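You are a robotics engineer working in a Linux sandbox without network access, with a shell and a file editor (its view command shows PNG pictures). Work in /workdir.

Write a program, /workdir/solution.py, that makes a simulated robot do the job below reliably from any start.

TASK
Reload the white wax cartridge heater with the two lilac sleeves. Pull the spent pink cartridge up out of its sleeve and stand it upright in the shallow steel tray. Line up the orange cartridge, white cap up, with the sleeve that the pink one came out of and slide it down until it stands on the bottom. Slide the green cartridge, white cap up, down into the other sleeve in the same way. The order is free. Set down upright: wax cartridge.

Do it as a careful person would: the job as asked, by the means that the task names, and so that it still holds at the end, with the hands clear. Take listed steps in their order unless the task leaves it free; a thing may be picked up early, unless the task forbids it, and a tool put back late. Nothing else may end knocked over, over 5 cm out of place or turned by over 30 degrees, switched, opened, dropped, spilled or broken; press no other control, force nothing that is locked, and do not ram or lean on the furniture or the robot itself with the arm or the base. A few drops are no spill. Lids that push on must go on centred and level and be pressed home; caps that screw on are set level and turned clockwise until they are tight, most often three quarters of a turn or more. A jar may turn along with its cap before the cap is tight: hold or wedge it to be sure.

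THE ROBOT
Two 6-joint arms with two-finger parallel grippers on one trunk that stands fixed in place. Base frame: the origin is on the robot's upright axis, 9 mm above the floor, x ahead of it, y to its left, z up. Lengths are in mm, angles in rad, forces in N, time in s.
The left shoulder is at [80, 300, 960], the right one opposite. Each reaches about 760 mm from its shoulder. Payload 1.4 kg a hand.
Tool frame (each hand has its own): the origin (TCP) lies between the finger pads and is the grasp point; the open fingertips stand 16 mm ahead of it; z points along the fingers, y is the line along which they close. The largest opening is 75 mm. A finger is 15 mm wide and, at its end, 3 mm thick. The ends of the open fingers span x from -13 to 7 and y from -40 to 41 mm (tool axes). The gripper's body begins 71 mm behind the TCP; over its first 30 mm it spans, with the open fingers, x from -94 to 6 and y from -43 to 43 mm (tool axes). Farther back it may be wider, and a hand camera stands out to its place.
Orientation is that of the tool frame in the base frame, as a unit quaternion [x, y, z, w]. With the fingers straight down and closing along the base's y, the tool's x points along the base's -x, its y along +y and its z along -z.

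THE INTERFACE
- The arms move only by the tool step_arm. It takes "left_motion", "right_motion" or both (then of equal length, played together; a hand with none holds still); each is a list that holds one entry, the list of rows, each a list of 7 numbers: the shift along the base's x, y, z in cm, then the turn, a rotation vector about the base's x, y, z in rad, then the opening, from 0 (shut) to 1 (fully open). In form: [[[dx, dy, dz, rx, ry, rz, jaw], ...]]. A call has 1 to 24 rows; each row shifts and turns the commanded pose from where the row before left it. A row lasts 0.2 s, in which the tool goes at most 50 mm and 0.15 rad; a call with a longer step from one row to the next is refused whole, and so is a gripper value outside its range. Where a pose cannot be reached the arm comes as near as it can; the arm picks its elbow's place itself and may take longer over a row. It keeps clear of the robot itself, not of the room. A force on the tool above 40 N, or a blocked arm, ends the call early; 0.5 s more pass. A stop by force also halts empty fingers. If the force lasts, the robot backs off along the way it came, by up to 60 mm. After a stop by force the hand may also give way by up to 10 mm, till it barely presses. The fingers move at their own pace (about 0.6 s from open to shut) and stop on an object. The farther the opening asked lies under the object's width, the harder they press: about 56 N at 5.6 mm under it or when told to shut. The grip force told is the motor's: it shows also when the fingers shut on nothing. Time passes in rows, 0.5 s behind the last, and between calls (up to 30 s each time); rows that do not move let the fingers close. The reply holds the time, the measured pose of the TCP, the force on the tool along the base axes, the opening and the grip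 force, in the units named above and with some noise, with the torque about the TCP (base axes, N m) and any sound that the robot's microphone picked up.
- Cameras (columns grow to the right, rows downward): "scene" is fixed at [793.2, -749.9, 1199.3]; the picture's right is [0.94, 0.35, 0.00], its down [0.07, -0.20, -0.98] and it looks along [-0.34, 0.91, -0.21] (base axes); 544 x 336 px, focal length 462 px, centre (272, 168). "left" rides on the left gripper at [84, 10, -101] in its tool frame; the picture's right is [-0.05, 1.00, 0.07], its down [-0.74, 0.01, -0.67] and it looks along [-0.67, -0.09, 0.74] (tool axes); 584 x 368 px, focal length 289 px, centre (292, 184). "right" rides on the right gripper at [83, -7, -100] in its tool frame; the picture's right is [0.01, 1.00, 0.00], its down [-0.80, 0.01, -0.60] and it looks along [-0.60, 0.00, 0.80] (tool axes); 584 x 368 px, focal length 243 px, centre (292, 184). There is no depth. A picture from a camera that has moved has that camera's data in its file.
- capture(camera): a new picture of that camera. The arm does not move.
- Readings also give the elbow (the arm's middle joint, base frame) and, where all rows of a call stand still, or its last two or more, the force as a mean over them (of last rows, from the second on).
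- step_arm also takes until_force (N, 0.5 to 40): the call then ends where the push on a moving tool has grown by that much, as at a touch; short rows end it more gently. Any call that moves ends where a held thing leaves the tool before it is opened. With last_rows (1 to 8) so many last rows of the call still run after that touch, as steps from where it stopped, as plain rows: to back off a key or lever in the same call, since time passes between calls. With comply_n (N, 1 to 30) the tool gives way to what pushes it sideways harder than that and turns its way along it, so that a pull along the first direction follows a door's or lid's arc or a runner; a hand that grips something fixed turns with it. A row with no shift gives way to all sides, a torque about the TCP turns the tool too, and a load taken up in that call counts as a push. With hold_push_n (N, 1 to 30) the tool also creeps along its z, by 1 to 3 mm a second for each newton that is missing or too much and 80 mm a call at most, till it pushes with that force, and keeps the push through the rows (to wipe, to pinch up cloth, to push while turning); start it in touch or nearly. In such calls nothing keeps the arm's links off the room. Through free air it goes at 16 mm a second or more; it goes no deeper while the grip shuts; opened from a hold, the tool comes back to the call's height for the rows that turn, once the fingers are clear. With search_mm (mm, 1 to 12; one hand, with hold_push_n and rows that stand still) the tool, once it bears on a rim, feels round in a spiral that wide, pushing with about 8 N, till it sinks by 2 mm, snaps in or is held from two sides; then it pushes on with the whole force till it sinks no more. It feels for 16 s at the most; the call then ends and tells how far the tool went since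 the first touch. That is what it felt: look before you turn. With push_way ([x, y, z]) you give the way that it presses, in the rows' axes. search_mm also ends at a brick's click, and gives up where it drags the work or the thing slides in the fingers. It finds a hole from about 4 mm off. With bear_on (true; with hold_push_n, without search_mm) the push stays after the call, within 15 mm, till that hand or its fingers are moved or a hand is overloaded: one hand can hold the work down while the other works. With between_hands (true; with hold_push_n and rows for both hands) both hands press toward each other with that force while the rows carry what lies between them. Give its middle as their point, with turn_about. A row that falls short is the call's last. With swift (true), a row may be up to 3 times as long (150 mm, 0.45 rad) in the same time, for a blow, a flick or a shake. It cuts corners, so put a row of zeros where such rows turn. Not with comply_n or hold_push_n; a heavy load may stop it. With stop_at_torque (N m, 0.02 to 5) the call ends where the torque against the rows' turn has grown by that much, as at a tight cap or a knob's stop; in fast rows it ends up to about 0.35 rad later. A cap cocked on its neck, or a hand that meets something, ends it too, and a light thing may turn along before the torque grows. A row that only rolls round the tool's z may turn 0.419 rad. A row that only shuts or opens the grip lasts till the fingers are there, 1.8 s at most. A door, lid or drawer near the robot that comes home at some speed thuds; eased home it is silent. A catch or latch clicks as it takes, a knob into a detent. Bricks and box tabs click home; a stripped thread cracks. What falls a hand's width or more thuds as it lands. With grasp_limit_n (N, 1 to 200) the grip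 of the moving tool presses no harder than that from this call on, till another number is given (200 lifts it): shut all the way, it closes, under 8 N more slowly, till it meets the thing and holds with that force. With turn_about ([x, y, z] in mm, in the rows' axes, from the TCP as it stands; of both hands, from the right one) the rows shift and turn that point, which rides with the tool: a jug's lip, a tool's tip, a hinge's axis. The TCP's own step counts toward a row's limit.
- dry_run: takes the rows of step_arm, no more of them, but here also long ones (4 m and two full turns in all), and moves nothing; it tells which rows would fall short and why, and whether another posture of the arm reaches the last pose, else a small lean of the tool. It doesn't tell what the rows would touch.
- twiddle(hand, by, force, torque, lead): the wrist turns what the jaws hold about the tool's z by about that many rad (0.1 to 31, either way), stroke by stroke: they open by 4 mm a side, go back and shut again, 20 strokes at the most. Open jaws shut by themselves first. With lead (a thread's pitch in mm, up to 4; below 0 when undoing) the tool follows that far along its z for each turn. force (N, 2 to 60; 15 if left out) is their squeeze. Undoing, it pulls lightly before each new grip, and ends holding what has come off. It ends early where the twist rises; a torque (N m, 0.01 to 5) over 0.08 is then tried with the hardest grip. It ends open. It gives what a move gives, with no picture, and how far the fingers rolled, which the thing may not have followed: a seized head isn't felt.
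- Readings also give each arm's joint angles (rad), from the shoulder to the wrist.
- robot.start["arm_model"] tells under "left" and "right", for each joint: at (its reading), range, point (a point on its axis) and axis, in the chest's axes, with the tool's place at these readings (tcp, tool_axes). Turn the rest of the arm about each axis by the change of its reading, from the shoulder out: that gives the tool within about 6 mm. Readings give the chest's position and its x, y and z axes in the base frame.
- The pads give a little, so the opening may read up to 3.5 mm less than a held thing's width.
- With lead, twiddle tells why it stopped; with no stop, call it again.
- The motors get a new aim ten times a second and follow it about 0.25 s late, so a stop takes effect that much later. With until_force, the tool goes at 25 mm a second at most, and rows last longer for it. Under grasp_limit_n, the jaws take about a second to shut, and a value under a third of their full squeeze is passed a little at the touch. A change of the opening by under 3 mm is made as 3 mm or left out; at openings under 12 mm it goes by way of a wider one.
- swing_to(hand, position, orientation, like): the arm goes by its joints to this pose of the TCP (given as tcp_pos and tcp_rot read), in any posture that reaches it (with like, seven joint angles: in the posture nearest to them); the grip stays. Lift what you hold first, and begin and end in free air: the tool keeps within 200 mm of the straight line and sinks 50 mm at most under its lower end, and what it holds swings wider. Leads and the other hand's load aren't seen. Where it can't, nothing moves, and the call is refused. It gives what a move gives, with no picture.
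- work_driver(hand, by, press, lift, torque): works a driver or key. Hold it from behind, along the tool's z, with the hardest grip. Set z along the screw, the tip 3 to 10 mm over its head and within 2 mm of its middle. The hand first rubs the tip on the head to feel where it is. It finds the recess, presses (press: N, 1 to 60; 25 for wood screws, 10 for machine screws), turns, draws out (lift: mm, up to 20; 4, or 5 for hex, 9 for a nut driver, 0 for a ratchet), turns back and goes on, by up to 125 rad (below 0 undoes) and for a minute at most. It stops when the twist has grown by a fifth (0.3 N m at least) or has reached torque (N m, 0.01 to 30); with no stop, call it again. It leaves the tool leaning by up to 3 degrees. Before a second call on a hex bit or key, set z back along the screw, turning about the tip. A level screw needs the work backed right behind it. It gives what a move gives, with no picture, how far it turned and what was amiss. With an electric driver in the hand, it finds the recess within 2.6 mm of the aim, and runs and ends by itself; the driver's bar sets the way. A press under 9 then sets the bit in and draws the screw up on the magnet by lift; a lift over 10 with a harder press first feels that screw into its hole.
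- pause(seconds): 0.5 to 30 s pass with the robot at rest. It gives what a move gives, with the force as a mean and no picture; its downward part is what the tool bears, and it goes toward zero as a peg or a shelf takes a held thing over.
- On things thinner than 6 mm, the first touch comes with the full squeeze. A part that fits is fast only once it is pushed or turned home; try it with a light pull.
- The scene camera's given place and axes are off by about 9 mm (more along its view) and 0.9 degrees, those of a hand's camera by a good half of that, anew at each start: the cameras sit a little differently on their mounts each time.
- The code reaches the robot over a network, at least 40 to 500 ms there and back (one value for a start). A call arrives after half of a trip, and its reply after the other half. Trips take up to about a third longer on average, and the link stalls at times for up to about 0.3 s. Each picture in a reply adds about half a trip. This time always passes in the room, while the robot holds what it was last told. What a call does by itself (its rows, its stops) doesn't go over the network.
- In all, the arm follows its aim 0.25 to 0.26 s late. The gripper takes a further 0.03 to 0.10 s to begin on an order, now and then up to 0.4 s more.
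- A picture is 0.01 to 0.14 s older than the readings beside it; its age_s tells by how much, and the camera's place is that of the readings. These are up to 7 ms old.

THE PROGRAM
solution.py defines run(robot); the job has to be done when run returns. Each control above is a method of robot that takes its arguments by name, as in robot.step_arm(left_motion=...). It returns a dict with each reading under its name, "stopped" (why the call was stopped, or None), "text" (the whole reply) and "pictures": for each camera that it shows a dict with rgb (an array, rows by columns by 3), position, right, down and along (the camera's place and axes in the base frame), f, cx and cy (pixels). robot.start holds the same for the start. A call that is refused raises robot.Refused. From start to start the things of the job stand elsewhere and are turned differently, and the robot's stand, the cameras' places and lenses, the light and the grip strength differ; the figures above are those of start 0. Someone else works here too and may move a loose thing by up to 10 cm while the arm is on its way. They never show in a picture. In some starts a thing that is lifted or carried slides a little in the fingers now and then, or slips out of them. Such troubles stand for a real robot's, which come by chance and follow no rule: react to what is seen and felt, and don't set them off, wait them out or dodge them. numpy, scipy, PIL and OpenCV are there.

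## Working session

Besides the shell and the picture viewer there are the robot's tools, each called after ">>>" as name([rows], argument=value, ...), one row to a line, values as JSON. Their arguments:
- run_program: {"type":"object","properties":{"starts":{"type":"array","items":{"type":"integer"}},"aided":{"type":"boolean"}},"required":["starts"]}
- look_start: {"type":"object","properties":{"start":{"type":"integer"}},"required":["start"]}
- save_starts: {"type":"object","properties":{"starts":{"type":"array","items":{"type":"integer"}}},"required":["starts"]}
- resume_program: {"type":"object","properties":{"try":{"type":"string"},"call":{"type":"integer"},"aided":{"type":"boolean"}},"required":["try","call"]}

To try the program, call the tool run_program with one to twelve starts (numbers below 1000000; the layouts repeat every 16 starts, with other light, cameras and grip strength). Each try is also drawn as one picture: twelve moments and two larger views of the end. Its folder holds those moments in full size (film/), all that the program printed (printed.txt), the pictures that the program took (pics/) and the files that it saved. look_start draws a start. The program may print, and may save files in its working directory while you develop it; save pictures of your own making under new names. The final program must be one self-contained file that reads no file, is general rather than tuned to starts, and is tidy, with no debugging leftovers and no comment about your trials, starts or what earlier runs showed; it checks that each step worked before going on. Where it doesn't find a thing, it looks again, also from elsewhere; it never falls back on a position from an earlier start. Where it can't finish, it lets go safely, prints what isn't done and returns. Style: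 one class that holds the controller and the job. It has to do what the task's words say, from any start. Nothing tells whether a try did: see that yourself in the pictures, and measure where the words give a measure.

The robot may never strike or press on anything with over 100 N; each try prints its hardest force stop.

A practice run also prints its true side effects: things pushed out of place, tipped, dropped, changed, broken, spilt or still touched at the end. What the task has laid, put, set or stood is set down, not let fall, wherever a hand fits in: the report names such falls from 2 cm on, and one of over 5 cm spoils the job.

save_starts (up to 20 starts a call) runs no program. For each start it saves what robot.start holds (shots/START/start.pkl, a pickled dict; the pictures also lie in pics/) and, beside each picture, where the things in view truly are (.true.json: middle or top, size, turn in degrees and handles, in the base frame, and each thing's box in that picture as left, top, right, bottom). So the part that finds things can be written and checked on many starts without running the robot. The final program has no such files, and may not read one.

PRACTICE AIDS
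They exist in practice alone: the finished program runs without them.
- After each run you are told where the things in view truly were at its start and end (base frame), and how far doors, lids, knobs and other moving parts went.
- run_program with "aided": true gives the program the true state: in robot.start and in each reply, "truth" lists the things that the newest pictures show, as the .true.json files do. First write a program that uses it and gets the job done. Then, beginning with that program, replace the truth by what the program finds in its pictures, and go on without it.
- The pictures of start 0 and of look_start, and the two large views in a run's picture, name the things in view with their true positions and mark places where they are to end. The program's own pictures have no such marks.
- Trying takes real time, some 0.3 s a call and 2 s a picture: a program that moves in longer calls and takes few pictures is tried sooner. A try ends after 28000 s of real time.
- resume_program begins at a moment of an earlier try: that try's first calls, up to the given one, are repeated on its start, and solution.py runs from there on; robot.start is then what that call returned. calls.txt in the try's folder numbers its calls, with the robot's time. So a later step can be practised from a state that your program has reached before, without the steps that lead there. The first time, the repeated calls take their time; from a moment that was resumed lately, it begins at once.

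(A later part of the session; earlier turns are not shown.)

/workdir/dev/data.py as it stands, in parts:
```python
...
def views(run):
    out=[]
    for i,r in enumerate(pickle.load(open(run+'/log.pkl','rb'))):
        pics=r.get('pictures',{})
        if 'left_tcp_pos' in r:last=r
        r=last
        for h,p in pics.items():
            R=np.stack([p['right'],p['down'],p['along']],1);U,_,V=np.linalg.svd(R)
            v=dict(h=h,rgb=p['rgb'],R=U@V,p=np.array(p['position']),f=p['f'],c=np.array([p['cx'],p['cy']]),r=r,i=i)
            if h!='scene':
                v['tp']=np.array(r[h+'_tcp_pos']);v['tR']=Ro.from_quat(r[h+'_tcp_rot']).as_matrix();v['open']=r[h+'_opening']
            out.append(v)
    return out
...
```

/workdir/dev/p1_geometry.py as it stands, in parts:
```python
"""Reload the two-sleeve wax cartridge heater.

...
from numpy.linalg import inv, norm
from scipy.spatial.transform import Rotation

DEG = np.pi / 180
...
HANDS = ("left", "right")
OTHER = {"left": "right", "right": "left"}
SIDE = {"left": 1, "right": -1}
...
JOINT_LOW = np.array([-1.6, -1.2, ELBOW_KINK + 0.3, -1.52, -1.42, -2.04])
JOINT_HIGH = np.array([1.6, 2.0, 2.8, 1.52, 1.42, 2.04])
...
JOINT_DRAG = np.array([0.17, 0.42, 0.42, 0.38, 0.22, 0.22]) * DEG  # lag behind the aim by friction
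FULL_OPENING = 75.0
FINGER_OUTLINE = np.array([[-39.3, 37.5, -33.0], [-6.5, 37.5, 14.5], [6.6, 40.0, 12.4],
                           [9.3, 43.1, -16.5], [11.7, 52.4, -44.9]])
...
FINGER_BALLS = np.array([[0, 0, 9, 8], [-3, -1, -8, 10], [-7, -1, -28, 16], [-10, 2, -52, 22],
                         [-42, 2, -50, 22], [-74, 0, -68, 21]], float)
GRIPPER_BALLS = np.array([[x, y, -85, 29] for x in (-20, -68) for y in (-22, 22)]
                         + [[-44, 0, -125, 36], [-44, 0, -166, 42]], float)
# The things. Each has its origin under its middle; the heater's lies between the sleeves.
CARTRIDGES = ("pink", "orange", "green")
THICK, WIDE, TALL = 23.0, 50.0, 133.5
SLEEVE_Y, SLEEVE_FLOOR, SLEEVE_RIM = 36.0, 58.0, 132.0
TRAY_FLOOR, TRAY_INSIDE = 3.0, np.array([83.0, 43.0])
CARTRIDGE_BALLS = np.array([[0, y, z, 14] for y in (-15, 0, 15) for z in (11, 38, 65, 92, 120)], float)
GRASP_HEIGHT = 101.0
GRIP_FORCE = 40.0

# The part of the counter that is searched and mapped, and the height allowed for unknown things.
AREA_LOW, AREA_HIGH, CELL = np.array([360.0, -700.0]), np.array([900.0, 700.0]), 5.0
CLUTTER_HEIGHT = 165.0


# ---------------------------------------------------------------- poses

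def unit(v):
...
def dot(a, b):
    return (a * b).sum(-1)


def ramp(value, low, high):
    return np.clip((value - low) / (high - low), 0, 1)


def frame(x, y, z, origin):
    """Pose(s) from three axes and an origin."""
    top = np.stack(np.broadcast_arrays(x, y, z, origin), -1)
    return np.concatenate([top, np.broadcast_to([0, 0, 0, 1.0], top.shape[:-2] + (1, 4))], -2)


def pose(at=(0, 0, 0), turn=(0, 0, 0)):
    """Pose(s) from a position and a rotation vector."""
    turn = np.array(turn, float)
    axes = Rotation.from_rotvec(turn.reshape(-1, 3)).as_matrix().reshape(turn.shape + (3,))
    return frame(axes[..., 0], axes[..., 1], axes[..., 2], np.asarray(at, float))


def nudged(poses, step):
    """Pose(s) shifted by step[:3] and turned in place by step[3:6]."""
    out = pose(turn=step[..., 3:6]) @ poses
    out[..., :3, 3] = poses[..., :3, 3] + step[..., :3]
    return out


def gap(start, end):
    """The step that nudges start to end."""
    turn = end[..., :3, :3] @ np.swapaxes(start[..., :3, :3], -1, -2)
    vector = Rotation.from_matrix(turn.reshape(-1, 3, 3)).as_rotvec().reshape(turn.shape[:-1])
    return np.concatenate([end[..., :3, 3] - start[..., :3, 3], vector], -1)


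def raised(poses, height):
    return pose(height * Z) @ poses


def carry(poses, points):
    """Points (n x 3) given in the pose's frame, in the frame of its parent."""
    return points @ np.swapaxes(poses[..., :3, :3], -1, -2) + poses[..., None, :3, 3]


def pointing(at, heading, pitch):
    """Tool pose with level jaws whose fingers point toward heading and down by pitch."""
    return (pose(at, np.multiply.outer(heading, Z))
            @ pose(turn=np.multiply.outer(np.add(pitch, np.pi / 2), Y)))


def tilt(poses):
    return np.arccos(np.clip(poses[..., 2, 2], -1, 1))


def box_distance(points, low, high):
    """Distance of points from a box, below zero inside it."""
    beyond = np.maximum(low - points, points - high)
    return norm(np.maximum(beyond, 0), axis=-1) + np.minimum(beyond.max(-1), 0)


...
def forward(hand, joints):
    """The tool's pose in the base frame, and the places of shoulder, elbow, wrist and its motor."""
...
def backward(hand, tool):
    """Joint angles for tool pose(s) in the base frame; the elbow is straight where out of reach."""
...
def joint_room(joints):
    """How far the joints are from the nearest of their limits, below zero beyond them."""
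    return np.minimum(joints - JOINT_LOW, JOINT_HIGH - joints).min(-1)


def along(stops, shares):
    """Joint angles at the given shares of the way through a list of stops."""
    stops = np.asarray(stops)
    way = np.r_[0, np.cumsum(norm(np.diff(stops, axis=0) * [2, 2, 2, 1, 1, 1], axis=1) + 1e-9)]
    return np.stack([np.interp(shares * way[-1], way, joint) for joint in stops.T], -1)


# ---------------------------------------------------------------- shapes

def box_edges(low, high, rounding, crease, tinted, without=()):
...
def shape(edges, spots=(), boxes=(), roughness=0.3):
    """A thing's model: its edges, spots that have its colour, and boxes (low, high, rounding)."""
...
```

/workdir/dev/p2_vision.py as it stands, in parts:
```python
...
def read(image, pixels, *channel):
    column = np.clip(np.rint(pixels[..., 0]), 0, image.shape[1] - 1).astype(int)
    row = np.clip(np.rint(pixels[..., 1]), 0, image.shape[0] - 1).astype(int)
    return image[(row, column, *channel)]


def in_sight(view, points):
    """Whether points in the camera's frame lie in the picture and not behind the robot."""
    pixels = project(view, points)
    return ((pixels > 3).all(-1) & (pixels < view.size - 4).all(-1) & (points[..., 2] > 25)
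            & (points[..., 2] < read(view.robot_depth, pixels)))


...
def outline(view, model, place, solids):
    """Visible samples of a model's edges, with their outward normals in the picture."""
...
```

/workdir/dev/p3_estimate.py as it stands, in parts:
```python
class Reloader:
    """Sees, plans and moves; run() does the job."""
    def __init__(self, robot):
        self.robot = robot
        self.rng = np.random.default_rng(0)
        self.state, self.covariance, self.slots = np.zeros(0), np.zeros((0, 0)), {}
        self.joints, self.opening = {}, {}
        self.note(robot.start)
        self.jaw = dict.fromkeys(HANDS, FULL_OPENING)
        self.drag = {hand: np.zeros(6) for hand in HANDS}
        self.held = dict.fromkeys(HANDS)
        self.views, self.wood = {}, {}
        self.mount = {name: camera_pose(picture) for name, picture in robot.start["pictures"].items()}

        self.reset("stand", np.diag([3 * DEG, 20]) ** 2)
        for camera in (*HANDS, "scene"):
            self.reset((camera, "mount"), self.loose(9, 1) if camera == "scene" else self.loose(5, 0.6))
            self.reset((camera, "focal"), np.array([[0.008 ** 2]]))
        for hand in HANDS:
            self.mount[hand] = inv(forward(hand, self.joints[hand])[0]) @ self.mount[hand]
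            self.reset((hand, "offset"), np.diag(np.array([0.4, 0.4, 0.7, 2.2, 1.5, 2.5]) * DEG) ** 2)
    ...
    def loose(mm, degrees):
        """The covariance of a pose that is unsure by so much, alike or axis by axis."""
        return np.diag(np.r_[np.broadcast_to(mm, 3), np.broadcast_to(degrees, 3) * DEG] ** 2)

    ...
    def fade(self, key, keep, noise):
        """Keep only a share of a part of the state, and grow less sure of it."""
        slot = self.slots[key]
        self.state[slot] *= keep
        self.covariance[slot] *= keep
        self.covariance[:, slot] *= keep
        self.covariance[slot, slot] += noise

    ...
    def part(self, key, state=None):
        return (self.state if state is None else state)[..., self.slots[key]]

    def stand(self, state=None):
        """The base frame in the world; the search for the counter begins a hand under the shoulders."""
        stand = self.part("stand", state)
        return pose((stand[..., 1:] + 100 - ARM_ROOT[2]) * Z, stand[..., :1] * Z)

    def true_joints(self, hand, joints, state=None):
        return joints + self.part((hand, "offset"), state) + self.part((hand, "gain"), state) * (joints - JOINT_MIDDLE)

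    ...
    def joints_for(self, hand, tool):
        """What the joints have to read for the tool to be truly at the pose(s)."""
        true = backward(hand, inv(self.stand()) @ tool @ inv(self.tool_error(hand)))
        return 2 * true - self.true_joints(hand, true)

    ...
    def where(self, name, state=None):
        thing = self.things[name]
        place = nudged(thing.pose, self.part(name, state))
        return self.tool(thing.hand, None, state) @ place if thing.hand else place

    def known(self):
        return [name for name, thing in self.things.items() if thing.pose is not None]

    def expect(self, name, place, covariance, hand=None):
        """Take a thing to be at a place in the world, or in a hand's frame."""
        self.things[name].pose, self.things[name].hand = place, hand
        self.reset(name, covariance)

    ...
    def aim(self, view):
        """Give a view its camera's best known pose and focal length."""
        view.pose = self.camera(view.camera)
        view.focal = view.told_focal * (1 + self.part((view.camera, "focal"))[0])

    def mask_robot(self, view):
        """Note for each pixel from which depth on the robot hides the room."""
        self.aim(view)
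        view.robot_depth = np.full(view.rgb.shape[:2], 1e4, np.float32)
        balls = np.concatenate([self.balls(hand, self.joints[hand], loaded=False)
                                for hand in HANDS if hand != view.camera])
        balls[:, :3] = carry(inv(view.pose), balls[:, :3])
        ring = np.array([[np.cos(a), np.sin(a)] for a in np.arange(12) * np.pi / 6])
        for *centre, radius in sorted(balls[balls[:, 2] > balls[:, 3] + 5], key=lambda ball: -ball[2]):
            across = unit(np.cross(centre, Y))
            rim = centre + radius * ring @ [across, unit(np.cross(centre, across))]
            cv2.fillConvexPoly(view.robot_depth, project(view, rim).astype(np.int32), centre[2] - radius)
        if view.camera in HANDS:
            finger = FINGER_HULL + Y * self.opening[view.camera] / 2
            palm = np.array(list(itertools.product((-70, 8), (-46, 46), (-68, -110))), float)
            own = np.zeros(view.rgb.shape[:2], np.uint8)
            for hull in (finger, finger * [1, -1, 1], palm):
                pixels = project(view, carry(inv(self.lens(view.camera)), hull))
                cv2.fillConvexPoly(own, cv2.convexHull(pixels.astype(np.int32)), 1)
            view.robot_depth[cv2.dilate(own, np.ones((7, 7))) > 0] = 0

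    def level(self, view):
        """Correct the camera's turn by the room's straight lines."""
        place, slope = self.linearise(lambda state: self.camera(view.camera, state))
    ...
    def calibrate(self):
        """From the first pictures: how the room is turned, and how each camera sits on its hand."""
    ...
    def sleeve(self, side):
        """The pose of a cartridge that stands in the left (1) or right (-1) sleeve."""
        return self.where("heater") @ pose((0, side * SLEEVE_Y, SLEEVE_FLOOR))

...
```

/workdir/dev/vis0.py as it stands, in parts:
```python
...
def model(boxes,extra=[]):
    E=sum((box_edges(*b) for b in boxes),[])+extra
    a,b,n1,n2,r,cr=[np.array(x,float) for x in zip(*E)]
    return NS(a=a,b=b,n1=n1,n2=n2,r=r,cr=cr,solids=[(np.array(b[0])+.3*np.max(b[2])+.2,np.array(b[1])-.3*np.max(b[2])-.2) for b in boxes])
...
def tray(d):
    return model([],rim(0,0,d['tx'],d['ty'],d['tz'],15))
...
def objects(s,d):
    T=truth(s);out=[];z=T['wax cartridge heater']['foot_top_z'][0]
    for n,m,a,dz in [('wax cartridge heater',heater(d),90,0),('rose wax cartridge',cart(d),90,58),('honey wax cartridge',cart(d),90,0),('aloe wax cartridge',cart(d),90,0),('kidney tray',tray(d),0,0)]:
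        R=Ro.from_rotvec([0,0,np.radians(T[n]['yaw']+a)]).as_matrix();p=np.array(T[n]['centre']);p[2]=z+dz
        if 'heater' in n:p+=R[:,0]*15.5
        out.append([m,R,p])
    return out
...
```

View /workdir/start0/pics/000_scene.png

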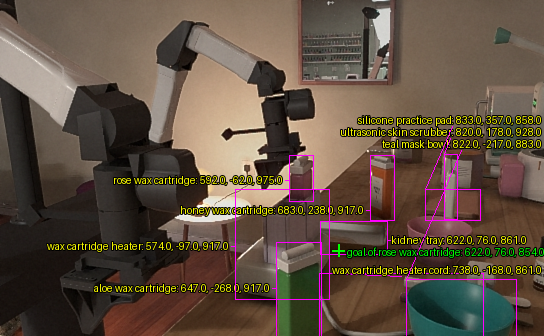

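```bash
cd /workdir && cat > dev/p4_motion.py <<'E'

    # ------------------------------------------------------------ moving

    def note(self, reply):
        for hand in HANDS:
            tool = pose(reply[f"{hand}_tcp_pos"], Rotation.from_quat(reply[f"{hand}_tcp_rot"]).as_rotvec())
            self.joints[hand], self.opening[hand] = backward(hand, tool), reply[f"{hand}_opening"]

    def held(self, *hands):
        return [name for name, thing in self.things.items() if thing.hand in hands]

    def in_hand(self, name):
        """A held thing's pose in the tool's frame."""
        return nudged(self.things[name].pose, self.part(name))

    def balls(self, hand, joints, loaded=False, opening=None):
        """Balls (x, y, z, radius) in the world that cover an arm at the joint reading(s)."""
        opening = np.asarray(self.opening[hand] if opening is None else opening)
        finger = FINGER_BALLS + opening[..., None, None] * [0, 0.5, 0, 0]
        lens = self.lens(hand)
        camera = lens[:3, 3] - 8 * lens[:3, 2]
        rigid = [GRIPPER_BALLS, [[*camera, 19], [*camera * [0.65, 1, 1], 12], [*camera * [0.35, 1, 1], 12]]]
        rigid += [np.c_[carry(self.in_hand(name), CARTRIDGE_BALLS[:, :3]), CARTRIDGE_BALLS[:, 3]]
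                  for name in self.held(hand) if loaded]
        _, elbow, wrist, motor = forward(hand, self.true_joints(hand, joints))[1]
        arm = np.stack([motor, *np.linspace(wrist, elbow, 6)], -2)
        parts = [(self.tool(hand, joints), part) for part in (finger, finger * [1, -1, 1, 1], np.concatenate(rigid))]
        parts.append((self.stand(), np.concatenate([arm, np.full_like(arm[..., :1], 42)], -1)))
        return np.concatenate([carry_balls(place, part) for place, part in parts], -2)

    def clearance(self, balls, ignoring=(), others=None):
        """How far each ball is from the counter, all that stands on it, the trunk and other balls."""
        points = balls[..., :3]
        beside = read(self.clutter_distance, (points[..., :2] - AREA_LOW) / CELL)
        distances = [points[..., 2], np.hypot(beside, np.maximum(points[..., 2] - CLUTTER_HEIGHT, 0)),
                     box_distance(carry(inv(self.stand()), points), *TRUNK)]
        for name in set(self.known()) - set(ignoring):
            local = carry(inv(self.where(name)), points)
            distances += [box_distance(local, low, high) for low, high, _ in self.things[name].model.boxes]
        if others is not None:
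            apart = cdist(points.reshape(-1, 3), others[:, :3]) - others[:, 3]
            distances.append(apart.min(1).reshape(beside.shape))
        return np.min(distances, 0) - balls[..., 3]

    def play(self, hand, path):
        """Take an arm through joint readings given row by row, aiming ahead against the friction."""
        path = np.concatenate([[self.joints[hand]], path])
        aims = []
        for joints, change in zip(path, np.diff(path, axis=0, prepend=path[:1])):
            self.drag[hand] = np.clip(self.drag[hand] + change / (0.12 * DEG), -1, 1)
            aims.append(joints + JOINT_DRAG * self.drag[hand])
        tools = forward(hand, np.array(aims))[0]
        steps = gap(tools[:-1], tools[1:])
        rows = np.c_[steps[:, :3] / 10, steps[:, 3:], np.full(len(steps), self.jaw[hand] / FULL_OPENING)]
        reply = self.robot.step_arm(**{f"{hand}_motion": [rows.tolist()]}, grasp_limit_n=GRIP_FORCE)
        self.note(reply)
        keep = np.exp(-norm(self.joints[hand] - path[0]) / 0.25)
        self.fade((hand, "play"), keep, (1 - keep ** 2) * self.loose(1.5, 0.3))
        self.views.pop(hand, None)
        if reply["stopped"]:
            raise Setback(f"the {hand} arm was stopped: {reply['stopped']}")

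    def slide(self, hand, goal, speed=70.0):
        """Move the tool along a straight line, at so many mm a second on average."""
        start = self.tool(hand)
        step = gap(start, goal)
        rows = int(min(max(norm(step[:3]) / (0.2 * speed), norm(step[3:]) / 0.07) + 2, MOST_ROWS))
        self.play(hand, self.joints_for(hand, nudged(start, eased(rows)[:, None] * step)))

    def settle(self, hand, goal, speed=70.0):
        """Slide to a pose and make up for what the soft joints fall short."""
        for _ in range(4):
            miss = gap(self.tool(hand), goal)
            if norm(miss[:3]) < 1 and norm(miss[3:]) < 0.4 * DEG:
                break
            self.slide(hand, goal, speed)

    def set_jaws(self, hand, opening):
        self.jaw[hand] = opening
        self.play(hand, [self.joints[hand]] * 3)

    def route(self, hand, goal):
        """Joint stops from here to a tool pose: of many tried, the way that is shortest and clearest."""
        ends = np.array([self.tool(hand), goal])
        first, last = self.joints[hand], np.clip(self.joints_for(hand, goal), JOINT_LOW - 0.05, JOINT_HIGH + 0.05)
        other = self.balls(OTHER[hand], self.joints[OTHER[hand]])
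        for boldness in (1, 1.5, 2, 2):
            detours = self.rng.uniform((-100, -60, 0, -0.1, -0.3, -0.2), (30, 60, 150, 0.1, 0.1, 0.2), (120, 2, 6))
            detours *= np.linspace(0, boldness, len(detours))[:, None, None] ** 0.7
            detours += self.rng.uniform(0, 0.6, (120, 2, 1)) ** 2 * gap(ends, ends[::-1])
            vias = np.clip(self.joints_for(hand, nudged(ends, detours)), JOINT_LOW, JOINT_HIGH)
            paths = np.array([along([first, *via, last], np.linspace(0, 1, 40)) for via in vias])
            balls = self.balls(hand, paths, loaded=True)
            clear = self.clearance(balls, self.held(hand), other).min(-1)
            stride = norm(np.diff(balls, axis=1), axis=-1).max(-1)
            risk = 40 * np.exp(-np.maximum(clear, -50) / 12)
            if self.held(hand):
                risk += 3 * ramp(self.counter_edge - balls[..., 0, 0], -90, -20)
            cost = dot(stride, 1 + (risk[:, 1:] + risk[:, :-1]) / 2)
            cost[clear.min(1) < min(10, clear[0, 0] - 2, clear[0, -1] - 2)] = np.inf
            if np.isfinite(cost.min()):
                return [first, *vias[cost.argmin()], last]
        raise Setback(f"the {hand} arm has no free way")

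    def travel(self, hand, goal):
        """Take the tool to a pose, round all that is in the way."""
        if norm(self.joints_for(hand, goal) - self.joints[hand]) < 0.06:
            return
        stops = self.route(hand, goal)
        shares = np.linspace(0, 1, 200)
        tools = self.tool(hand, along(stops, shares))
        steps = gap(tools[:-1], tools[1:])
        pace = 18 if self.held(hand) else 25
        rows = np.r_[0, np.cumsum(np.maximum(norm(steps[:, :3], axis=1) / pace, norm(steps[:, 3:], axis=1) / 0.075))]
        calls = int(rows[-1] // (MOST_ROWS - 3)) + 1
        for call in range(calls):
            progress = (call + eased(int(rows[-1] / calls) + 3)) / calls
            self.play(hand, along(stops, np.interp(progress * rows[-1], rows, shares)))
E
cat > dev/p5_job.py <<'E'

    # ------------------------------------------------------------ planning

    def lift_from(self, places):
        """How far a cartridge has to rise from the place(s) to be free of sleeve, tray or counter."""
        return np.where(places[..., 2, 3] > SLEEVE_FLOOR - 15, SLEEVE_RIM - SLEEVE_FLOOR + 22, 42)

    def stages(self, places, grasps):
        """The tool's poses for work at a place: standing off, grasping and having lifted."""
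        tools = places @ grasps
        return np.stack([tools @ pose(-STANDOFF * Z), tools, raised(tools, self.lift_from(places)[..., None])])

    def efforts(self, hand, name, places, grasps):
        """How awkward each grasp is at each place; infinite where it can't be done."""
        joints = self.joints_for(hand, self.stages(places[:, None], grasps))
        room = joint_room(joints).min(0)
        effort, reached = np.full(room.shape, np.inf), room > 0
        if reached.any():
            opening = np.broadcast_to(open_width(grasps), room.shape)[reached]
            clear = self.clearance(self.balls(hand, joints[:, reached], opening=opening), [name]).min(0)
            fingers, rest = clear[:, :2 * len(FINGER_BALLS)].min(1), clear[:, 2 * len(FINGER_BALLS):].min(1)
            awkward = 2 * np.exp(-room[reached] / 0.12) + np.exp(-fingers / 8) + 4 * np.exp(-rest / 14)
            effort[reached] = np.where((fingers > 0) & (rest > 6), awkward, np.inf)
        return effort

    def goals(self, name):
        """Where a cartridge may end, and how much each such place is to be avoided."""
        if name != "pink":
            return self.sleeve(self.spent_side if name == "orange" else -self.spent_side)[None], np.zeros(1)
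        offset, turn = np.array(list(itertools.product(range(-40, 41, 10), range(0, 180, 10))), float).T
        places = self.where("tray") @ pose(offset[:, None] * X + TRAY_FLOOR * Z, turn[:, None] * DEG * Z)
        return places, (offset / 35) ** 2

    def spare_places(self, name):
        """Places on bare wood where a cartridge can wait, and how much each is to be avoided."""
        cells = self.cells[::5, ::5].reshape(-1, 3)
        bare = CELL * cv2.distanceTransform(self.bare.astype(np.uint8), cv2.DIST_L2, 3)[::5, ::5].ravel()
        free = self.clearance(np.c_[cells[:, :2], np.full(len(cells), 20), np.zeros(len(cells))], [name], floor=False)
        inland = cells[:, 0] - self.counter_edge
        usable = (bare > 20) & (free > 42) & (inland > 45) & (abs(cells[:, 1]) < 450)
        turns = np.arange(0, 180, 15)[:, None] * DEG * Z
        places = pose(cells[usable, None], turns).reshape(-1, 4, 4)
        return places, np.repeat(np.exp((45 - inland[usable]) / 30) + 0.5 * np.exp((42 - free[usable]) / 20), len(turns))

    def plan(self, name):
        """The next transfer of a cartridge: the first of the easiest series that ends at its goal."""
        thing = self.things[name]
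        grasps = np.concatenate([GRASPS, [inv(self.in_hand(name))]]) if thing.hand else GRASPS
        (goals, goal_cost), (spares, spare_cost) = self.goals(name), self.spare_places(name)
        places = np.concatenate([goals, spares, [self.where(name)]])
        # A cartridge is the same after a half turn. The table's axes are hand, half turn, place, grasp.
        turned = np.array([places, places @ pose(turn=np.pi * Z)])
        table = np.array([[self.efforts(hand, name, either, grasps) for either in turned] for hand in HANDS])
        effort = table.min(1)
        remaining = np.r_[goal_cost, np.full(len(spares) + 1, np.inf)]
        for _ in range(3):
            putting = (effort + remaining[:, None]).min(1, keepdims=True)
            remaining[len(goals):-1] = (effort + putting).min((0, 2))[len(goals):-1] + spare_cost + 2
        taking = effort[:, -1:].copy()
        if thing.hand:
            taking[:] = np.inf
            taking[HANDS.index(thing.hand), 0, -1] = 0
        total = taking + effort + remaining[:, None]
        if not np.isfinite(total.min()):
            raise Setback(f"no grasp takes the {name} cartridge to its goal")
        hand, place, grasp = np.unravel_index(total.argmin(), total.shape)
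        source, target = (turned[table[hand, :, k, grasp].argmin(), k] for k in (-1, place))
        host = HOST[name] if place < len(goals) else None
        return Record(name=name, hand=HANDS[hand], grasp=grasps[grasp], host=host, cost=total.min(),
                      take=inv(places[-1]) @ source @ grasps[grasp],
                      place=inv(self.where(host)) @ target if host else target)

    def target(self, plan):
        return self.where(plan.host) @ plan.place if plan.host else plan.place

    def lookout_for(self, plan):
        """A pose from which the idle hand's camera sees the cartridge come down, clear of the work."""
        hand, name = OTHER[plan.hand], plan.name
        tools = self.stages(self.target(plan), plan.grasp)
        if not self.things[name].hand:
            tools = np.concatenate([tools, self.stages(self.where(name), plan.take)[::-1]])
        stops = [*self.joints_for(plan.hand, tools), self.joints[plan.hand]]
        busy = self.balls(plan.hand, along(stops, np.linspace(0, 1, 30))).reshape(-1, 4)
        foot = raised(self.target(plan), self.lift_from(self.target(plan)) - 15)
        marks = carry(foot, np.array([[0, y, z] for y in (-25, 25) for z in (-25, 0, 45, 110)], float))

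        bearing, slope, distance, aside, steeper = self.rng.uniform(
            (-1.9, 0.25, 170, -0.5, 0.25), (1.9, 0.95, 420, 0.5, 0.55), (4000, 5)).T
        eyes = foot[:3, 3] - distance[:, None] * pointing(0, bearing, slope)[:, :3, 2]
        poses = pointing(eyes, bearing + aside, slope + steeper) @ pose(-self.lens(hand)[:3, 3])
        joints = self.joints_for(hand, poses)
        keep = np.flatnonzero(joint_room(joints) > 0.05)[:500]
        poses, eyes, distance, slope = poses[keep], eyes[keep], distance[keep], slope[keep]
        clear = self.clearance(self.balls(hand, joints[keep]), self.held(plan.hand), busy).min(-1)
        rays = np.linspace(marks, eyes[:, None], 16)[1:-3]
        open_rays = self.clearance(np.concatenate([rays, np.full_like(rays[..., :1], 3)], -1), [name, plan.host],
                                   self.balls(plan.hand, stops[2])).min(0) > 0
        framed = in_sight(self.blank[hand], carry(inv(poses @ self.lens(hand)), marks))
        score = (open_rays & framed).mean(1) - distance / 700 - 0.3 * abs(slope - 0.55) - np.exp((30 - clear) / 15)
        if not (clear > 25).any():
            return lookout(hand, *ASIDE)
        return poses[np.where(clear > 25, score, -np.inf).argmax()]

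    # ------------------------------------------------------------ the job

    def refresh(self, *cameras):
        """Look, and search for whatever isn't where it was; returns whether all things are known."""
        seen = self.look(*cameras)
        for name, thing in self.things.items():
            if name not in seen and not thing.hand and (name == "heater" or "heater" in self.known()):
                if not self.find(name) and name in CARTRIDGES:
                    self.find(name, lying=True)
        return len(self.known()) == len(self.things)

    def survey(self):
        """Look over the counter with the empty hands, from more places until all things are found."""
        hands = [hand for hand in HANDS if not self.held(hand)]
        for spot in LOOKOUTS:
            for hand in hands:
                self.jaw[hand] = FULL_OPENING
                self.travel(hand, lookout(hand, *spot))
            mapped = self.bare.any()
            if self.refresh(*hands, "scene"):
                self.map_counter()
                if mapped:
                    return
        missing = set(self.things) - set(self.known())
        if missing:
            raise Setback(f"not found: {', '.join(sorted(missing))}")

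    def in_place(self, name):
        if not {name, HOST[name]} <= set(self.known()) or self.things[name].hand:
            return False
        if name == "pink":
            place, slack = inv(raised(self.where("tray"), TRAY_FLOOR)) @ self.where(name), [*TRAY_INSIDE - 12, 6]
        else:
            place, slack = inv(self.goals(name)[0][0]) @ self.where(name), [10, 10, 5]
        return (abs(place[:3, 3]) < slack).all() and tilt(place) < 8 * DEG

    def check_grip(self, plan):
        if abs(self.opening[plan.hand] - grip_width(plan.grasp) + 1) > 5:
            raise Setback(f"the {plan.name} cartridge isn't properly between the fingers")

    def pick(self, plan):
        hand, name = plan.hand, plan.name
        self.jaw[hand] = float(open_width(plan.grasp))
        self.travel(hand, self.where(name) @ plan.take @ pose(-STANDOFF * Z))
        self.engaged = hand
        for back in (STANDOFF - 25, 0, 0):
            if name not in self.look(hand):
                raise Setback(f"the {name} cartridge isn't where it was")
            self.settle(hand, self.where(name) @ plan.take @ pose(-back * Z))
        lift = self.lift_from(self.where(name))
        self.set_jaws(hand, 0)
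        self.check_grip(plan)
        self.expect(name, inv(plan.grasp), self.loose((3, 1, 3), (1, 3, 1)), hand)
        self.slide(hand, raised(self.tool(hand), lift), 35)
        self.engaged = None
        self.check_grip(plan)

    def line_up(self, plan, height):
        """Hold the cartridge so high over its place, and correct that by sight till it is right."""
        hand, name = plan.hand, plan.name
        for _ in range(4):
            self.check_grip(plan)
            self.fade(name, 1, self.loose((2, 0.3, 2), (0.3, 2, 0.3)))
            missing = {name, plan.host or name} - self.look(hand, OTHER[hand], "scene")
            if missing:
                raise Setback(f"not where it was: {', '.join(sorted(missing))}")
            wanted = raised(self.target(plan), height)
            miss = gap(self.where(name), wanted)
            if norm(miss[:2]) < 1.5 and abs(miss[2]) < 4 and norm(miss[3:]) < 1.2 * DEG:
                break
            self.settle(hand, wanted @ inv(self.in_hand(name)), 35)

    def put(self, plan):
        hand, name = plan.hand, plan.name
        lift = self.lift_from(self.target(plan))
        self.fade(name, 1, self.loose((2, 0.3, 2), (0.3, 2, 0.3)))
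        self.look(hand, OTHER[hand])
        self.travel(hand, raised(self.target(plan), lift) @ inv(self.in_hand(name)))
        self.line_up(plan, lift - 10)
        self.engaged = hand
        near = max(lift - 50, 10)
        self.slide(hand, raised(self.target(plan), near) @ inv(self.in_hand(name)), 20)
        self.line_up(plan, near)
        self.slide(hand, raised(self.target(plan), -3) @ inv(self.in_hand(name)), 15)
        self.look(hand, OTHER[hand])
        if gap(self.target(plan), self.where(name))[2] > 3:
            raise Setback(f"the {name} cartridge doesn't go all the way down")
        self.let_go(hand, open_width(plan.grasp))

    def let_go(self, hand, opening):
        for name in self.held(hand):
            self.expect(name, self.where(name), self.loose(3, 2))
        self.set_jaws(hand, float(opening))
        self.slide(hand, self.tool(hand) @ pose(-STANDOFF * Z), 50)
        self.engaged = None

    def run(self):
        self.calibrate()
        for hand in HANDS:
            self.slide(hand, lookout(hand, *RISEN), 100)
        for _ in range(7):
            try:
                self.survey()
                if not self.spent_side:
                    self.spent_side = np.sign((inv(self.where("heater")) @ self.where("pink"))[1, 3])
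                waiting = self.held(*HANDS) or [name for name in CARTRIDGES if not self.in_place(name)]
                if not waiting:
                    print("The heater is reloaded and the spent cartridge stands in the tray.")
                    return
                plan = self.plan(waiting[0])
                self.travel(OTHER[plan.hand], self.lookout_for(plan))
                if not self.held(plan.hand):
                    self.pick(plan)
                self.put(plan)
            except Setback as setback:
                print(f"Setback: {setback}.")
                if self.engaged:
                    return


def run(robot):
    Reloader(robot).run()
E
python3 - <<'E'
import re
p='/workdir/dev/p1_geometry.py';s=open(p).read()
s=s.replace("from scipy.spatial.transform import Rotation","from scipy.spatial.distance import cdist\nfrom scipy.spatial.transform import Rotation")
s=s.replace('FULL_OPENING = 75.0\n','TRUNK = np.array([[-150.0, -380.0, 0.0], [130.0, 380.0, 920.0]])\nMOST_ROWS = 24\nFULL_OPENING = 75.0\n')
s=s.replace('CARTRIDGES = ("pink", "orange", "green")','CARTRIDGES = ("pink", "green", "orange")\nHOST = {"pink": "tray", "green": "heater", "orange": "heater"}')
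s=s.replace('GRIP_FORCE = 40.0\n','''GRIP_FORCE = 40.0
STANDOFF = 75.0

# Poses of the left hand (x, y, z, heading and pitch in degrees); the right hand's are mirrored.
RISEN, ASIDE = (300, 300, 200, 0, 78), (300, 380, 290, 0, 55)
LOOKOUTS = ((345, 210, 275, -5, 55), (420, 150, 250, -8, 55), (410, 330, 260, 8, 55),
            (440, 280, 270, -35, 55), (360, 130, 270, 15, 70))
''')
s=s.replace('''def pointing(at''','''def carry_balls(poses, balls):
    points = carry(poses, balls[..., :3])
    return np.concatenate([points, np.broadcast_to(balls[..., 3:], points[..., :1].shape)], -1)


def pointing(at''')
s=s.replace('''def tilt(poses):''','''def lookout(hand, x, y, z, heading, pitch):
    return pointing((x, SIDE[hand] * y, z), SIDE[hand] * heading * DEG, pitch * DEG)


def tilt(poses):''')
s=s.replace('''# ---------------------------------------------------------------- shapes
''','''def eased(rows):
    """Shares of a way, row by row, that start and end gently."""
    return (1 - np.cos(np.linspace(0, np.pi, rows + 1)[1:])) / 2


# A grasp is the tool's pose in the cartridge's frame: across its width or across its thickness.
GRASPS = np.array([pointing(GRASP_HEIGHT * Z, heading * DEG, pitch * DEG)
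                   for heading in (0, 90) for pitch in (6, 10, 14, 19, 25, 32, 40, 50)])


def grip_width(grasps):
    return np.where(abs(grasps[..., 1, 1]) > 0.7, WIDE, THICK)


def open_width(grasps):
    return np.where(abs(grasps[..., 1, 1]) > 0.7, WIDE + 16, THICK + 30)


# ---------------------------------------------------------------- shapes
''')
s=s.replace('''# ---------------------------------------------------------------- poses
''','''class Setback(Exception):
    """A step did not work as planned."""


# ---------------------------------------------------------------- poses
''')
open(p,'w').write(s)
p='/workdir/dev/p3_estimate.py';s=open(p).read()
s=s.replace("        self.held = dict.fromkeys(HANDS)\n        self.views, self.wood = {}, {}\n","        self.engaged, self.spent_side = None, 0\n        self.views, self.blank, self.wood = {}, {}, {}\n")
s=s.replace("self.balls(hand, self.joints[hand], loaded=False)\n                                for hand","self.balls(hand, self.joints[hand]) for hand")
s=s.replace("""            view.robot_depth[cv2.dilate(own, np.ones((7, 7))) > 0] = 0
""","""            view.robot_depth[cv2.dilate(own, np.ones((7, 7))) > 0] = 0
            rimmed = cv2.dilate(own, np.ones((25, 25)), borderType=cv2.BORDER_CONSTANT, borderValue=1)
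            self.blank.setdefault(view.camera, Record(**{**vars(view), "robot_depth": 1e4 * (1 - rimmed)}))
""")
open(p,'w').write(s)
p='/workdir/dev/p4_motion.py';s=open(p).read()
s=s.replace("def clearance(self, balls, ignoring=(), others=None):","def clearance(self, balls, ignoring=(), others=None, floor=True):")
s=s.replace("distances = [points[..., 2], np.hypot","distances = [points[..., 2] + (0 if floor else np.inf), np.hypot")
open(p,'w').write(s)
E
cat > dev/build.sh <<'E'
#!/bin/bash
# build.sh [dev]  -> dev/full.py ; solution.py is either the plain file or the logging wrapper
cd /workdir
cat dev/p1_geometry.py dev/p2_vision.py dev/p3_estimate.py dev/p4_motion.py dev/p5_job.py > dev/full.py
if [ "$1" = final ]; then cp dev/full.py solution.py; else
cat > solution.py <<F
import sys
sys.path.insert(0,'/workdir/dev')
from wrap import run
F
fi
E
chmod +x dev/build.sh
cat > dev/wrap.py <<'E'
"""Logging wrapper round the real program (development only)."""
import os,sys,pickle,time,traceback,numpy as np,cv2
import full as F
from full import *
NAMES={'rose wax cartridge':'pink','honey wax cartridge':'orange','aloe wax cartridge':'green','kidney tray':'tray','wax cartridge heater':'heater'}
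MID={'heater':[-15.5,0,66],'tray':[0,0,10]}
def f1(v,d=1):return '['+' '.join(f'{x:.{d}f}' for x in np.ravel(v))+']'
class Tape:
    def __init__(s,robot):
        s.r=robot;s.start=robot.start;s.log=[('start',{},robot.start)];s.Refused=robot.Refused;s.truth={};s.t=0;s.last=robot.start
    def __getattr__(s,k):
        def call(**kw):
            r=getattr(s.r,k)(**kw);s.log.append((k,kw,r));s.t=r.get('time_s',s.t)
            if k!='capture':s.last=r
            return r
        return call
class Dev(F.Reloader):
    out='.'
    def __init__(s,robot):
        s.f=open(s.out+'/dbg.txt','w');os.makedirs(s.out+'/ov',exist_ok=True);s.fits={};s.depth=0
        super().__init__(robot)
    def L(s,*a):
        print(f'{len(s.robot.log)-1:3d} t={s.robot.t:.0f}',*a,file=s.f,flush=True)
    def truth(s):
        T={}
        for k,kw,r in s.robot.log[::-1]:
            if k!='capture':break
            for t in (r.get('truth') or []):
                if isinstance(t,dict) and t.get('name') in NAMES and 'centre' in t:T.setdefault(NAMES[t['name']],t)
        return T
    def errs(s):
        o=[]
        for n,t in s.truth().items():
            if n in s.known():
                P=inv(s.stand())@s.where(n);c=carry(P,np.array([MID.get(n,[0,0,66.8])],float))[0]
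                ax=P[:3,0] if n=='tray' else P[:3,1]
                o.append(f"{n}{f1(c-t['centre'],0)}y{(np.degrees(np.arctan2(ax[1],ax[0]))-t['yaw']+90)%180-90:.0f}t{np.degrees(tilt(P)):.0f}/{t['tilt']:.0f}")
        return ' '.join(o)
    def track(s,view,name,*a,**k):
        s.lastfit=None
        r=super().track(view,name,*a,**k);s.fits[id(view),name]=s.lastfit
        return r
    def fit(s,*a,**k):
        s.lastfit=super().fit(*a,**k);return s.lastfit
    def draw(s,view):
        s.aim(view);im=cv2.resize(view.rgb,None,fx=2,fy=2,interpolation=cv2.INTER_CUBIC);back=inv(view.pose);txt=[]
        cs,_=cv2.findContours(cv2.resize((view.robot_depth<5000).astype(np.uint8),None,fx=2,fy=2),cv2.RETR_LIST,cv2.CHAIN_APPROX_SIMPLE);cv2.drawContours(im,cs,-1,(90,90,255),1)
        for n in s.known():
            sm=outline(view,s.things[n].model,back@s.where(n),[(back@s.where(o),s.things[o].model) for o in s.known() if o!=n])
            for u in sm.pixels:cv2.circle(im,tuple(np.rint((u*2+.5)*8).astype(int)),10,(0,255,255) if n in view.seen else (255,0,0),-1,cv2.LINE_AA,3)
            f=s.fits.get((id(view),n))
            if f:txt.append(f"{n}{'+' if n in view.seen else '-'}m{f.match:.2f}c{f.colour:.2f}n{f.count:.0f}s{f.surprise:.0f}")
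        if view.camera!='scene':im=np.ascontiguousarray(im[::-1,::-1])
        cv2.putText(im,f'{view.no} {view.camera}',(5,25),0,.8,(255,255,0),2)
        cv2.imwrite(f'{s.out}/ov/{view.no:03d}{view.camera[0]}.jpg',im[...,::-1],[1,88])
        return f'{view.no}{view.camera[0]}: '+' '.join(txt)
    def look(s,*cams,**k):
        n=len(s.robot.log);s.fits={};r=super().look(*cams,**k)
        for i,c in enumerate(cams):s.views[c].no=n+i;s.L('  look',s.draw(s.views[c]))
        e=s.errs()
        if e:s.L('  err',e)
        return r
    def find(s,name,*a,**k):
        t=time.process_time();r=super().find(name,*a,**k)
        s.L('find',name,a,k,r,f1(s.where(name)[:3,3]) if r else '',f'{time.process_time()-t:.1f}s')
        return r
    def refresh(s,*a,**k):
        n=s.f.tell();r=super().refresh(*a,**k)
        for v in s.views.values():s.L('  refr',s.draw(v))
        s.L('  err',s.errs(),'stand',f1(s.part('stand')*[57.3,1]))
        return r
    def map_counter(s):
        super().map_counter()
        im=np.zeros((*s.bare.shape,3),np.uint8);im[s.covered]=(90,90,90);im[s.bare]=(60,120,170);im[s.clutter_distance==0]=(0,0,255)
        im[:,int((s.counter_edge-AREA_LOW[0])/CELL)]=255
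        for n in s.known():
            for lo,hi,_ in s.things[n].model.boxes:
                P=carry(s.where(n),np.array(list(itertools.product(*zip(lo,hi)))))
                cv2.polylines(im,[cv2.convexHull(np.rint((P[:,:2]-AREA_LOW)/CELL).astype(np.int32))],True,(0,255,0))
        cv2.imwrite(f'{s.out}/ov/map.png',cv2.resize(im.transpose(1,0,2)[::-1,::-1],None,fx=2,fy=2,interpolation=0))
    def play(s,hand,path,*a,**k):
        try:super().play(hand,path,*a,**k)
        finally:
            r=s.robot.last;g=gap(s.tool(hand,np.asarray(path)[-1]),s.tool(hand))
            s.L('  play',hand[0],len(path),'at',f1(s.tool(hand)[:3,3]),'off',f1(g[:3]),f1(g[3:]/DEG),'F',f1(r[hand+'_force'],0),'o',r[hand+'_opening'],r[hand+'_gripper_force'],r['stopped'] or '',[l for l in r['text'].split('\n') if 'sound' in l or 'heard' in l] or '')
    def route(s,hand,goal):
        st=super().route(hand,goal);P=along(st,np.linspace(0,1,60))
        c=s.clearance(s.balls(hand,P,loaded=True),s.held(hand),s.balls(OTHER[hand],s.joints[OTHER[hand]])).min(-1)
        s.L(' route',hand,'clear',f1([c[0],c.min(),c[-1]],0),'via',f1(s.tool(hand,np.array(st[1:]))[:,:3,3],0));return st
    def plan(s,name,*a,**k):
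        t=time.process_time();p=super().plan(name,*a,**k);T=s.target(p)@p.grasp;S=s.where(name)@p.take
        hd=lambda T:f'{np.degrees(np.arctan2(T[1,2],T[0,2])):.0f}'
        s.L('PLAN',name,p.hand,'w',grip_width(p.grasp),'pitch',f'{np.degrees(np.arcsin(-p.grasp[2,2])):.0f}','from',f1(S[:3,3],0),hd(S),'to',p.host,f1(T[:3,3],0),hd(T),f'cost {getattr(p,"cost",0):.2f} {time.process_time()-t:.1f}s');return p
for nm in ['survey','pick','put','line_up','let_go']:
    def mk(nm):
        def m(s,*a,**k):
            s.L(nm.upper(),*[x for x in a if not isinstance(x,Record)])
            try:return getattr(F.Reloader,nm)(s,*a,**k)
            except Setback as e:s.L('SETBACK in',nm,e);raise
        return m
    if hasattr(F.Reloader,nm):setattr(Dev,nm,mk(nm))
def run(robot):
    tape=Tape(robot)
    try:Dev(tape).run()
    finally:
        pickle.dump(tape.log,open('log.pkl','wb'))
E
cat > dev/off1.py <<'E'
# offline: first survey on the recorded data
import sys,pickle;sys.path.insert(0,'/workdir/dev')
from wrap import *
class Fake:
    Refused=Exception
    def __init__(s,n):
        s.start=pickle.load(open(f'/workdir/shots/{n}/start.pkl','rb'));s.rec=pickle.load(open(f'/workdir/runs/004_start{n}/log.pkl','rb'));s.i=0
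    def capture(s,camera):
        r=s.rec[s.i];s.i+=1;assert camera in r['pictures'];return r
n=int(sys.argv[1]);fk=Fake(n);Dev.out=f'/tmp/o{n}';os.makedirs(Dev.out,exist_ok=True)
d=Dev(Tape(fk));d.calibrate();k=0
while fk.i<46:
    r=fk.rec[fk.i]
    if 'left_tcp_pos' in r:
        d.note(r);fk.i+=1
        for h in HANDS:d.fade((h,'play'),0,d.loose(1.5,.3));d.views.pop(h,None)
        continue
    cams=[];j=fk.i
    while 'left_tcp_pos' not in fk.rec[j]:cams+=list(fk.rec[j]['pictures']);j+=1
    if k<2:
        d.refresh(*cams)
        if 'heater' in d.known():d.map_counter()
    else:d.look(*cams)
    k+=1
E
dev/build.sh && time python3 dev/off1.py 5; cat /tmp/o5/dbg.txt
```

```text
  3 t=0   look 1l: 
  3 t=0   look 2r: 
  3 t=0   look 3s: 
  3 t=0 find heater () {} True [594.4 -204.6 0.0] 1.7s
  3 t=0 find tray () {} True [630.1 -34.1 0.0] 0.5s
  3 t=0 find pink () {} True [603.7 -171.2 58.0] 1.3s
  3 t=0 find green () {} True [671.6 -325.0 -0.0] 1.2s
  3 t=0 find orange () {} True [577.2 165.2 0.0] 1.4s
  3 t=0   refr 1l: tray+m0.78c0.91n20s0 orange+m0.81c1.00n40s4
  3 t=0   refr 2r: heater-m0.59c0.09n79s2 pink-m0.57c0.48n17s2 green+m0.76c0.45n30s8
  3 t=0   refr 3s: heater+m0.72c0.85n79s5 tray+m0.90c0.94n21s4 pink+m0.86c1.00n20s0 green+m0.82c1.00n28s4 orange+m0.83c1.00n27s4
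  3 t=0   err pink[2 -1 1]y-0t1/0 orange[3 2 0]y-0t0/0 green[2 -2 0]y-0t0/0 heater[2 -2 1]y-0t0/0 tray[2 1 1]y0t0/0 stand [-5.7 -0.6]
  5 t=0   look 4l: tray-m0.50c0.37n29s4 orange-m0.38c0.10n37s1
  5 t=0   look 5r: heater-m0.17c0.09n92s0 tray-m0.26c0.04n14s0 pink-m0.47c0.17n26s1 green-m0.33c0.00n27s2
  5 t=0   err pink[2 -1 1]y-0t1/0 orange[3 2 0]y-0t0/0 green[2 -2 0]y-0t0/0 heater[2 -2 1]y-0t0/0 tray[2 1 1]y0t0/0
  5 t=0 find heater () {} False  1.5s
  5 t=0   refr 3s: 
  5 t=0   refr 4l: tray-m0.50c0.37n29s4 orange-m0.38c0.10n37s1
  5 t=0   refr 5r: tray-m0.26c0.04n14s0 pink-m0.47c0.17n26s1 green-m0.33c0.00n27s2
  5 t=0   err pink[2 -1 1]y-0t1/0 orange[3 2 0]y-0t0/0 green[2 -2 0]y-0t0/0 tray[2 1 1]y0t0/0 stand [-5.7 -0.6]
  6 t=0   look 6l: tray-m0.43c0.26n27s2 orange-m0.48c0.19n45s1
  6 t=0   err pink[2 -1 1]y-0t1/0 orange[3 2 0]y-0t0/0 green[2 -2 0]y-0t0/0 tray[2 1 1]y0t0/0
  8 t=0   look 7l: tray-m0.49c0.50n27s2 orange-m0.48c0.50n60s6
  8 t=0   look 8r: green-m0.38c0.29n47s5
  8 t=0   err pink[2 -1 1]y-0t1/0 orange[3 2 0]y-0t0/0 green[2 -2 0]y-0t0/0 tray[2 1 1]y0t0/0
 10 t=0   look 9l: tray-m0.43c0.50n21s3 orange-m0.49c0.50n63s4
 10 t=0   look 10r: green-m0.41c0.50n40s6
 10 t=0   err pink[3 4 1]y-0t0/0 orange[2 5 1]y0t0/0 green[4 2 1]y0t0/0 tray[2 5 1]y1t0/0
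 12 t=0   look 11l: pink-m0.29c0.00n10s0 orange-m0.46c1.00n50s6
 12 t=0   look 12r: green-m0.54c1.00n34s8
 12 t=0   err pink[3 7 1]y0t0/0 orange[1 7 2]y1t0/0 green[5 5 1]y0t0/0 tray[3 7 2]y1t0/0
 14 t=0   look 13l: orange-m0.48c1.00n57s7
 14 t=0   look 14r: green-m0.47c0.50n43s4
 14 t=0   err pink[4 8 1]y0t0/0 orange[1 8 2]y1t0/0 green[6 6 2]y1t0/0 tray[3 8 2]y1t0/0
 15 t=0   look 15l: tray-m0.48c0.43n18s1 pink-m0.46c0.16n11s3 orange-m0.48c0.33n23s1
 15 t=0   err pink[4 8 1]y0t0/0 orange[1 8 2]y1t0/0 green[6 6 2]y1t0/0 tray[3 8 2]y1t0/0
 16 t=0   look 16r: tray-m0.26c0.00n13s1 pink-m0.34c0.18n57s3 green-m0.19c0.00n16s1
 16 t=0   err pink[4 8 1]y0t0/0 orange[1 8 2]y1t0/0 green[6 6 2]y1t0/0 tray[3 8 2]y1t0/0
 17 t=0   look 17r: pink-m0.25c0.17n60s2
 17 t=0   err pink[4 8 1]y0t0/0 orange[1 8 2]y1t0/0 green[6 6 2]y1t0/0 tray[3 8 2]y1t0/0
 19 t=0   look 18r: pink-m0.38c0.50n54s11
 19 t=0   look 19l: pink-m0.38c0.12n48s3
 19 t=0   err pink[4 10 1]y0t0/0 orange[0 10 1]y1t0/0 green[7 9 1]y1t0/0 tray[3 10 1]y1t0/0
 20 t=0   look 20r: pink-m0.41c0.00n63s2
 20 t=0   err pink[4 10 1]y0t0/0 orange[0 10 1]y1t0/0 green[7 9 1]y1t0/0 tray[3 10 1]y1t0/0
 23 t=0   look 21r: pink-m0.33c0.02n45s3
 23 t=0   look 22l: pink-m0.38c0.00n28s4
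 23 t=0   look 23s: tray+m0.85c0.93n24s0 pink+m0.62c0.58n33s1 green+m0.82c1.00n28s1 orange+m0.82c1.00n27s1
 23 t=0   err pink[4 10 0]y0t0/0 orange[1 10 1]y1t0/0 green[9 8 1]y1t0/0 tray[4 9 1]y1t0/0
real	0m9.205s
user	0m9.219s
sys	0m0.172s
```

```bash
cd /workdir && cat > dev/ov.py <<'E'
import sys,glob,cv2,numpy as np
d,cols,sc=sys.argv[1],int(sys.argv[2]),float(sys.argv[3])
fs=[f for n in sys.argv[4:] for f in (sorted(glob.glob(f'{d}/ov/{int(n):03d}*')) if n.isdigit() else sorted(glob.glob(n if '/' in n else f'{d}/ov/{n}*')))]
ims=[cv2.imread(f) for f in fs];W=max(i.shape[1] for i in ims);H=max(i.shape[0] for i in ims)
M=np.zeros((H*((len(ims)+cols-1)//cols),W*cols,3),np.uint8)
for i,im in enumerate(ims):M[i//cols*H:i//cols*H+im.shape[0],i%cols*W:i%cols*W+im.shape[1]]=im
cv2.imwrite('/workdir/dev/m.png',cv2.resize(M,None,fx=sc,fy=sc,interpolation=cv2.INTER_AREA))
E
python3 dev/ov.py /tmp/o5 2 0.6 1 2 4 5 3 map
```

```text
(no output)
```

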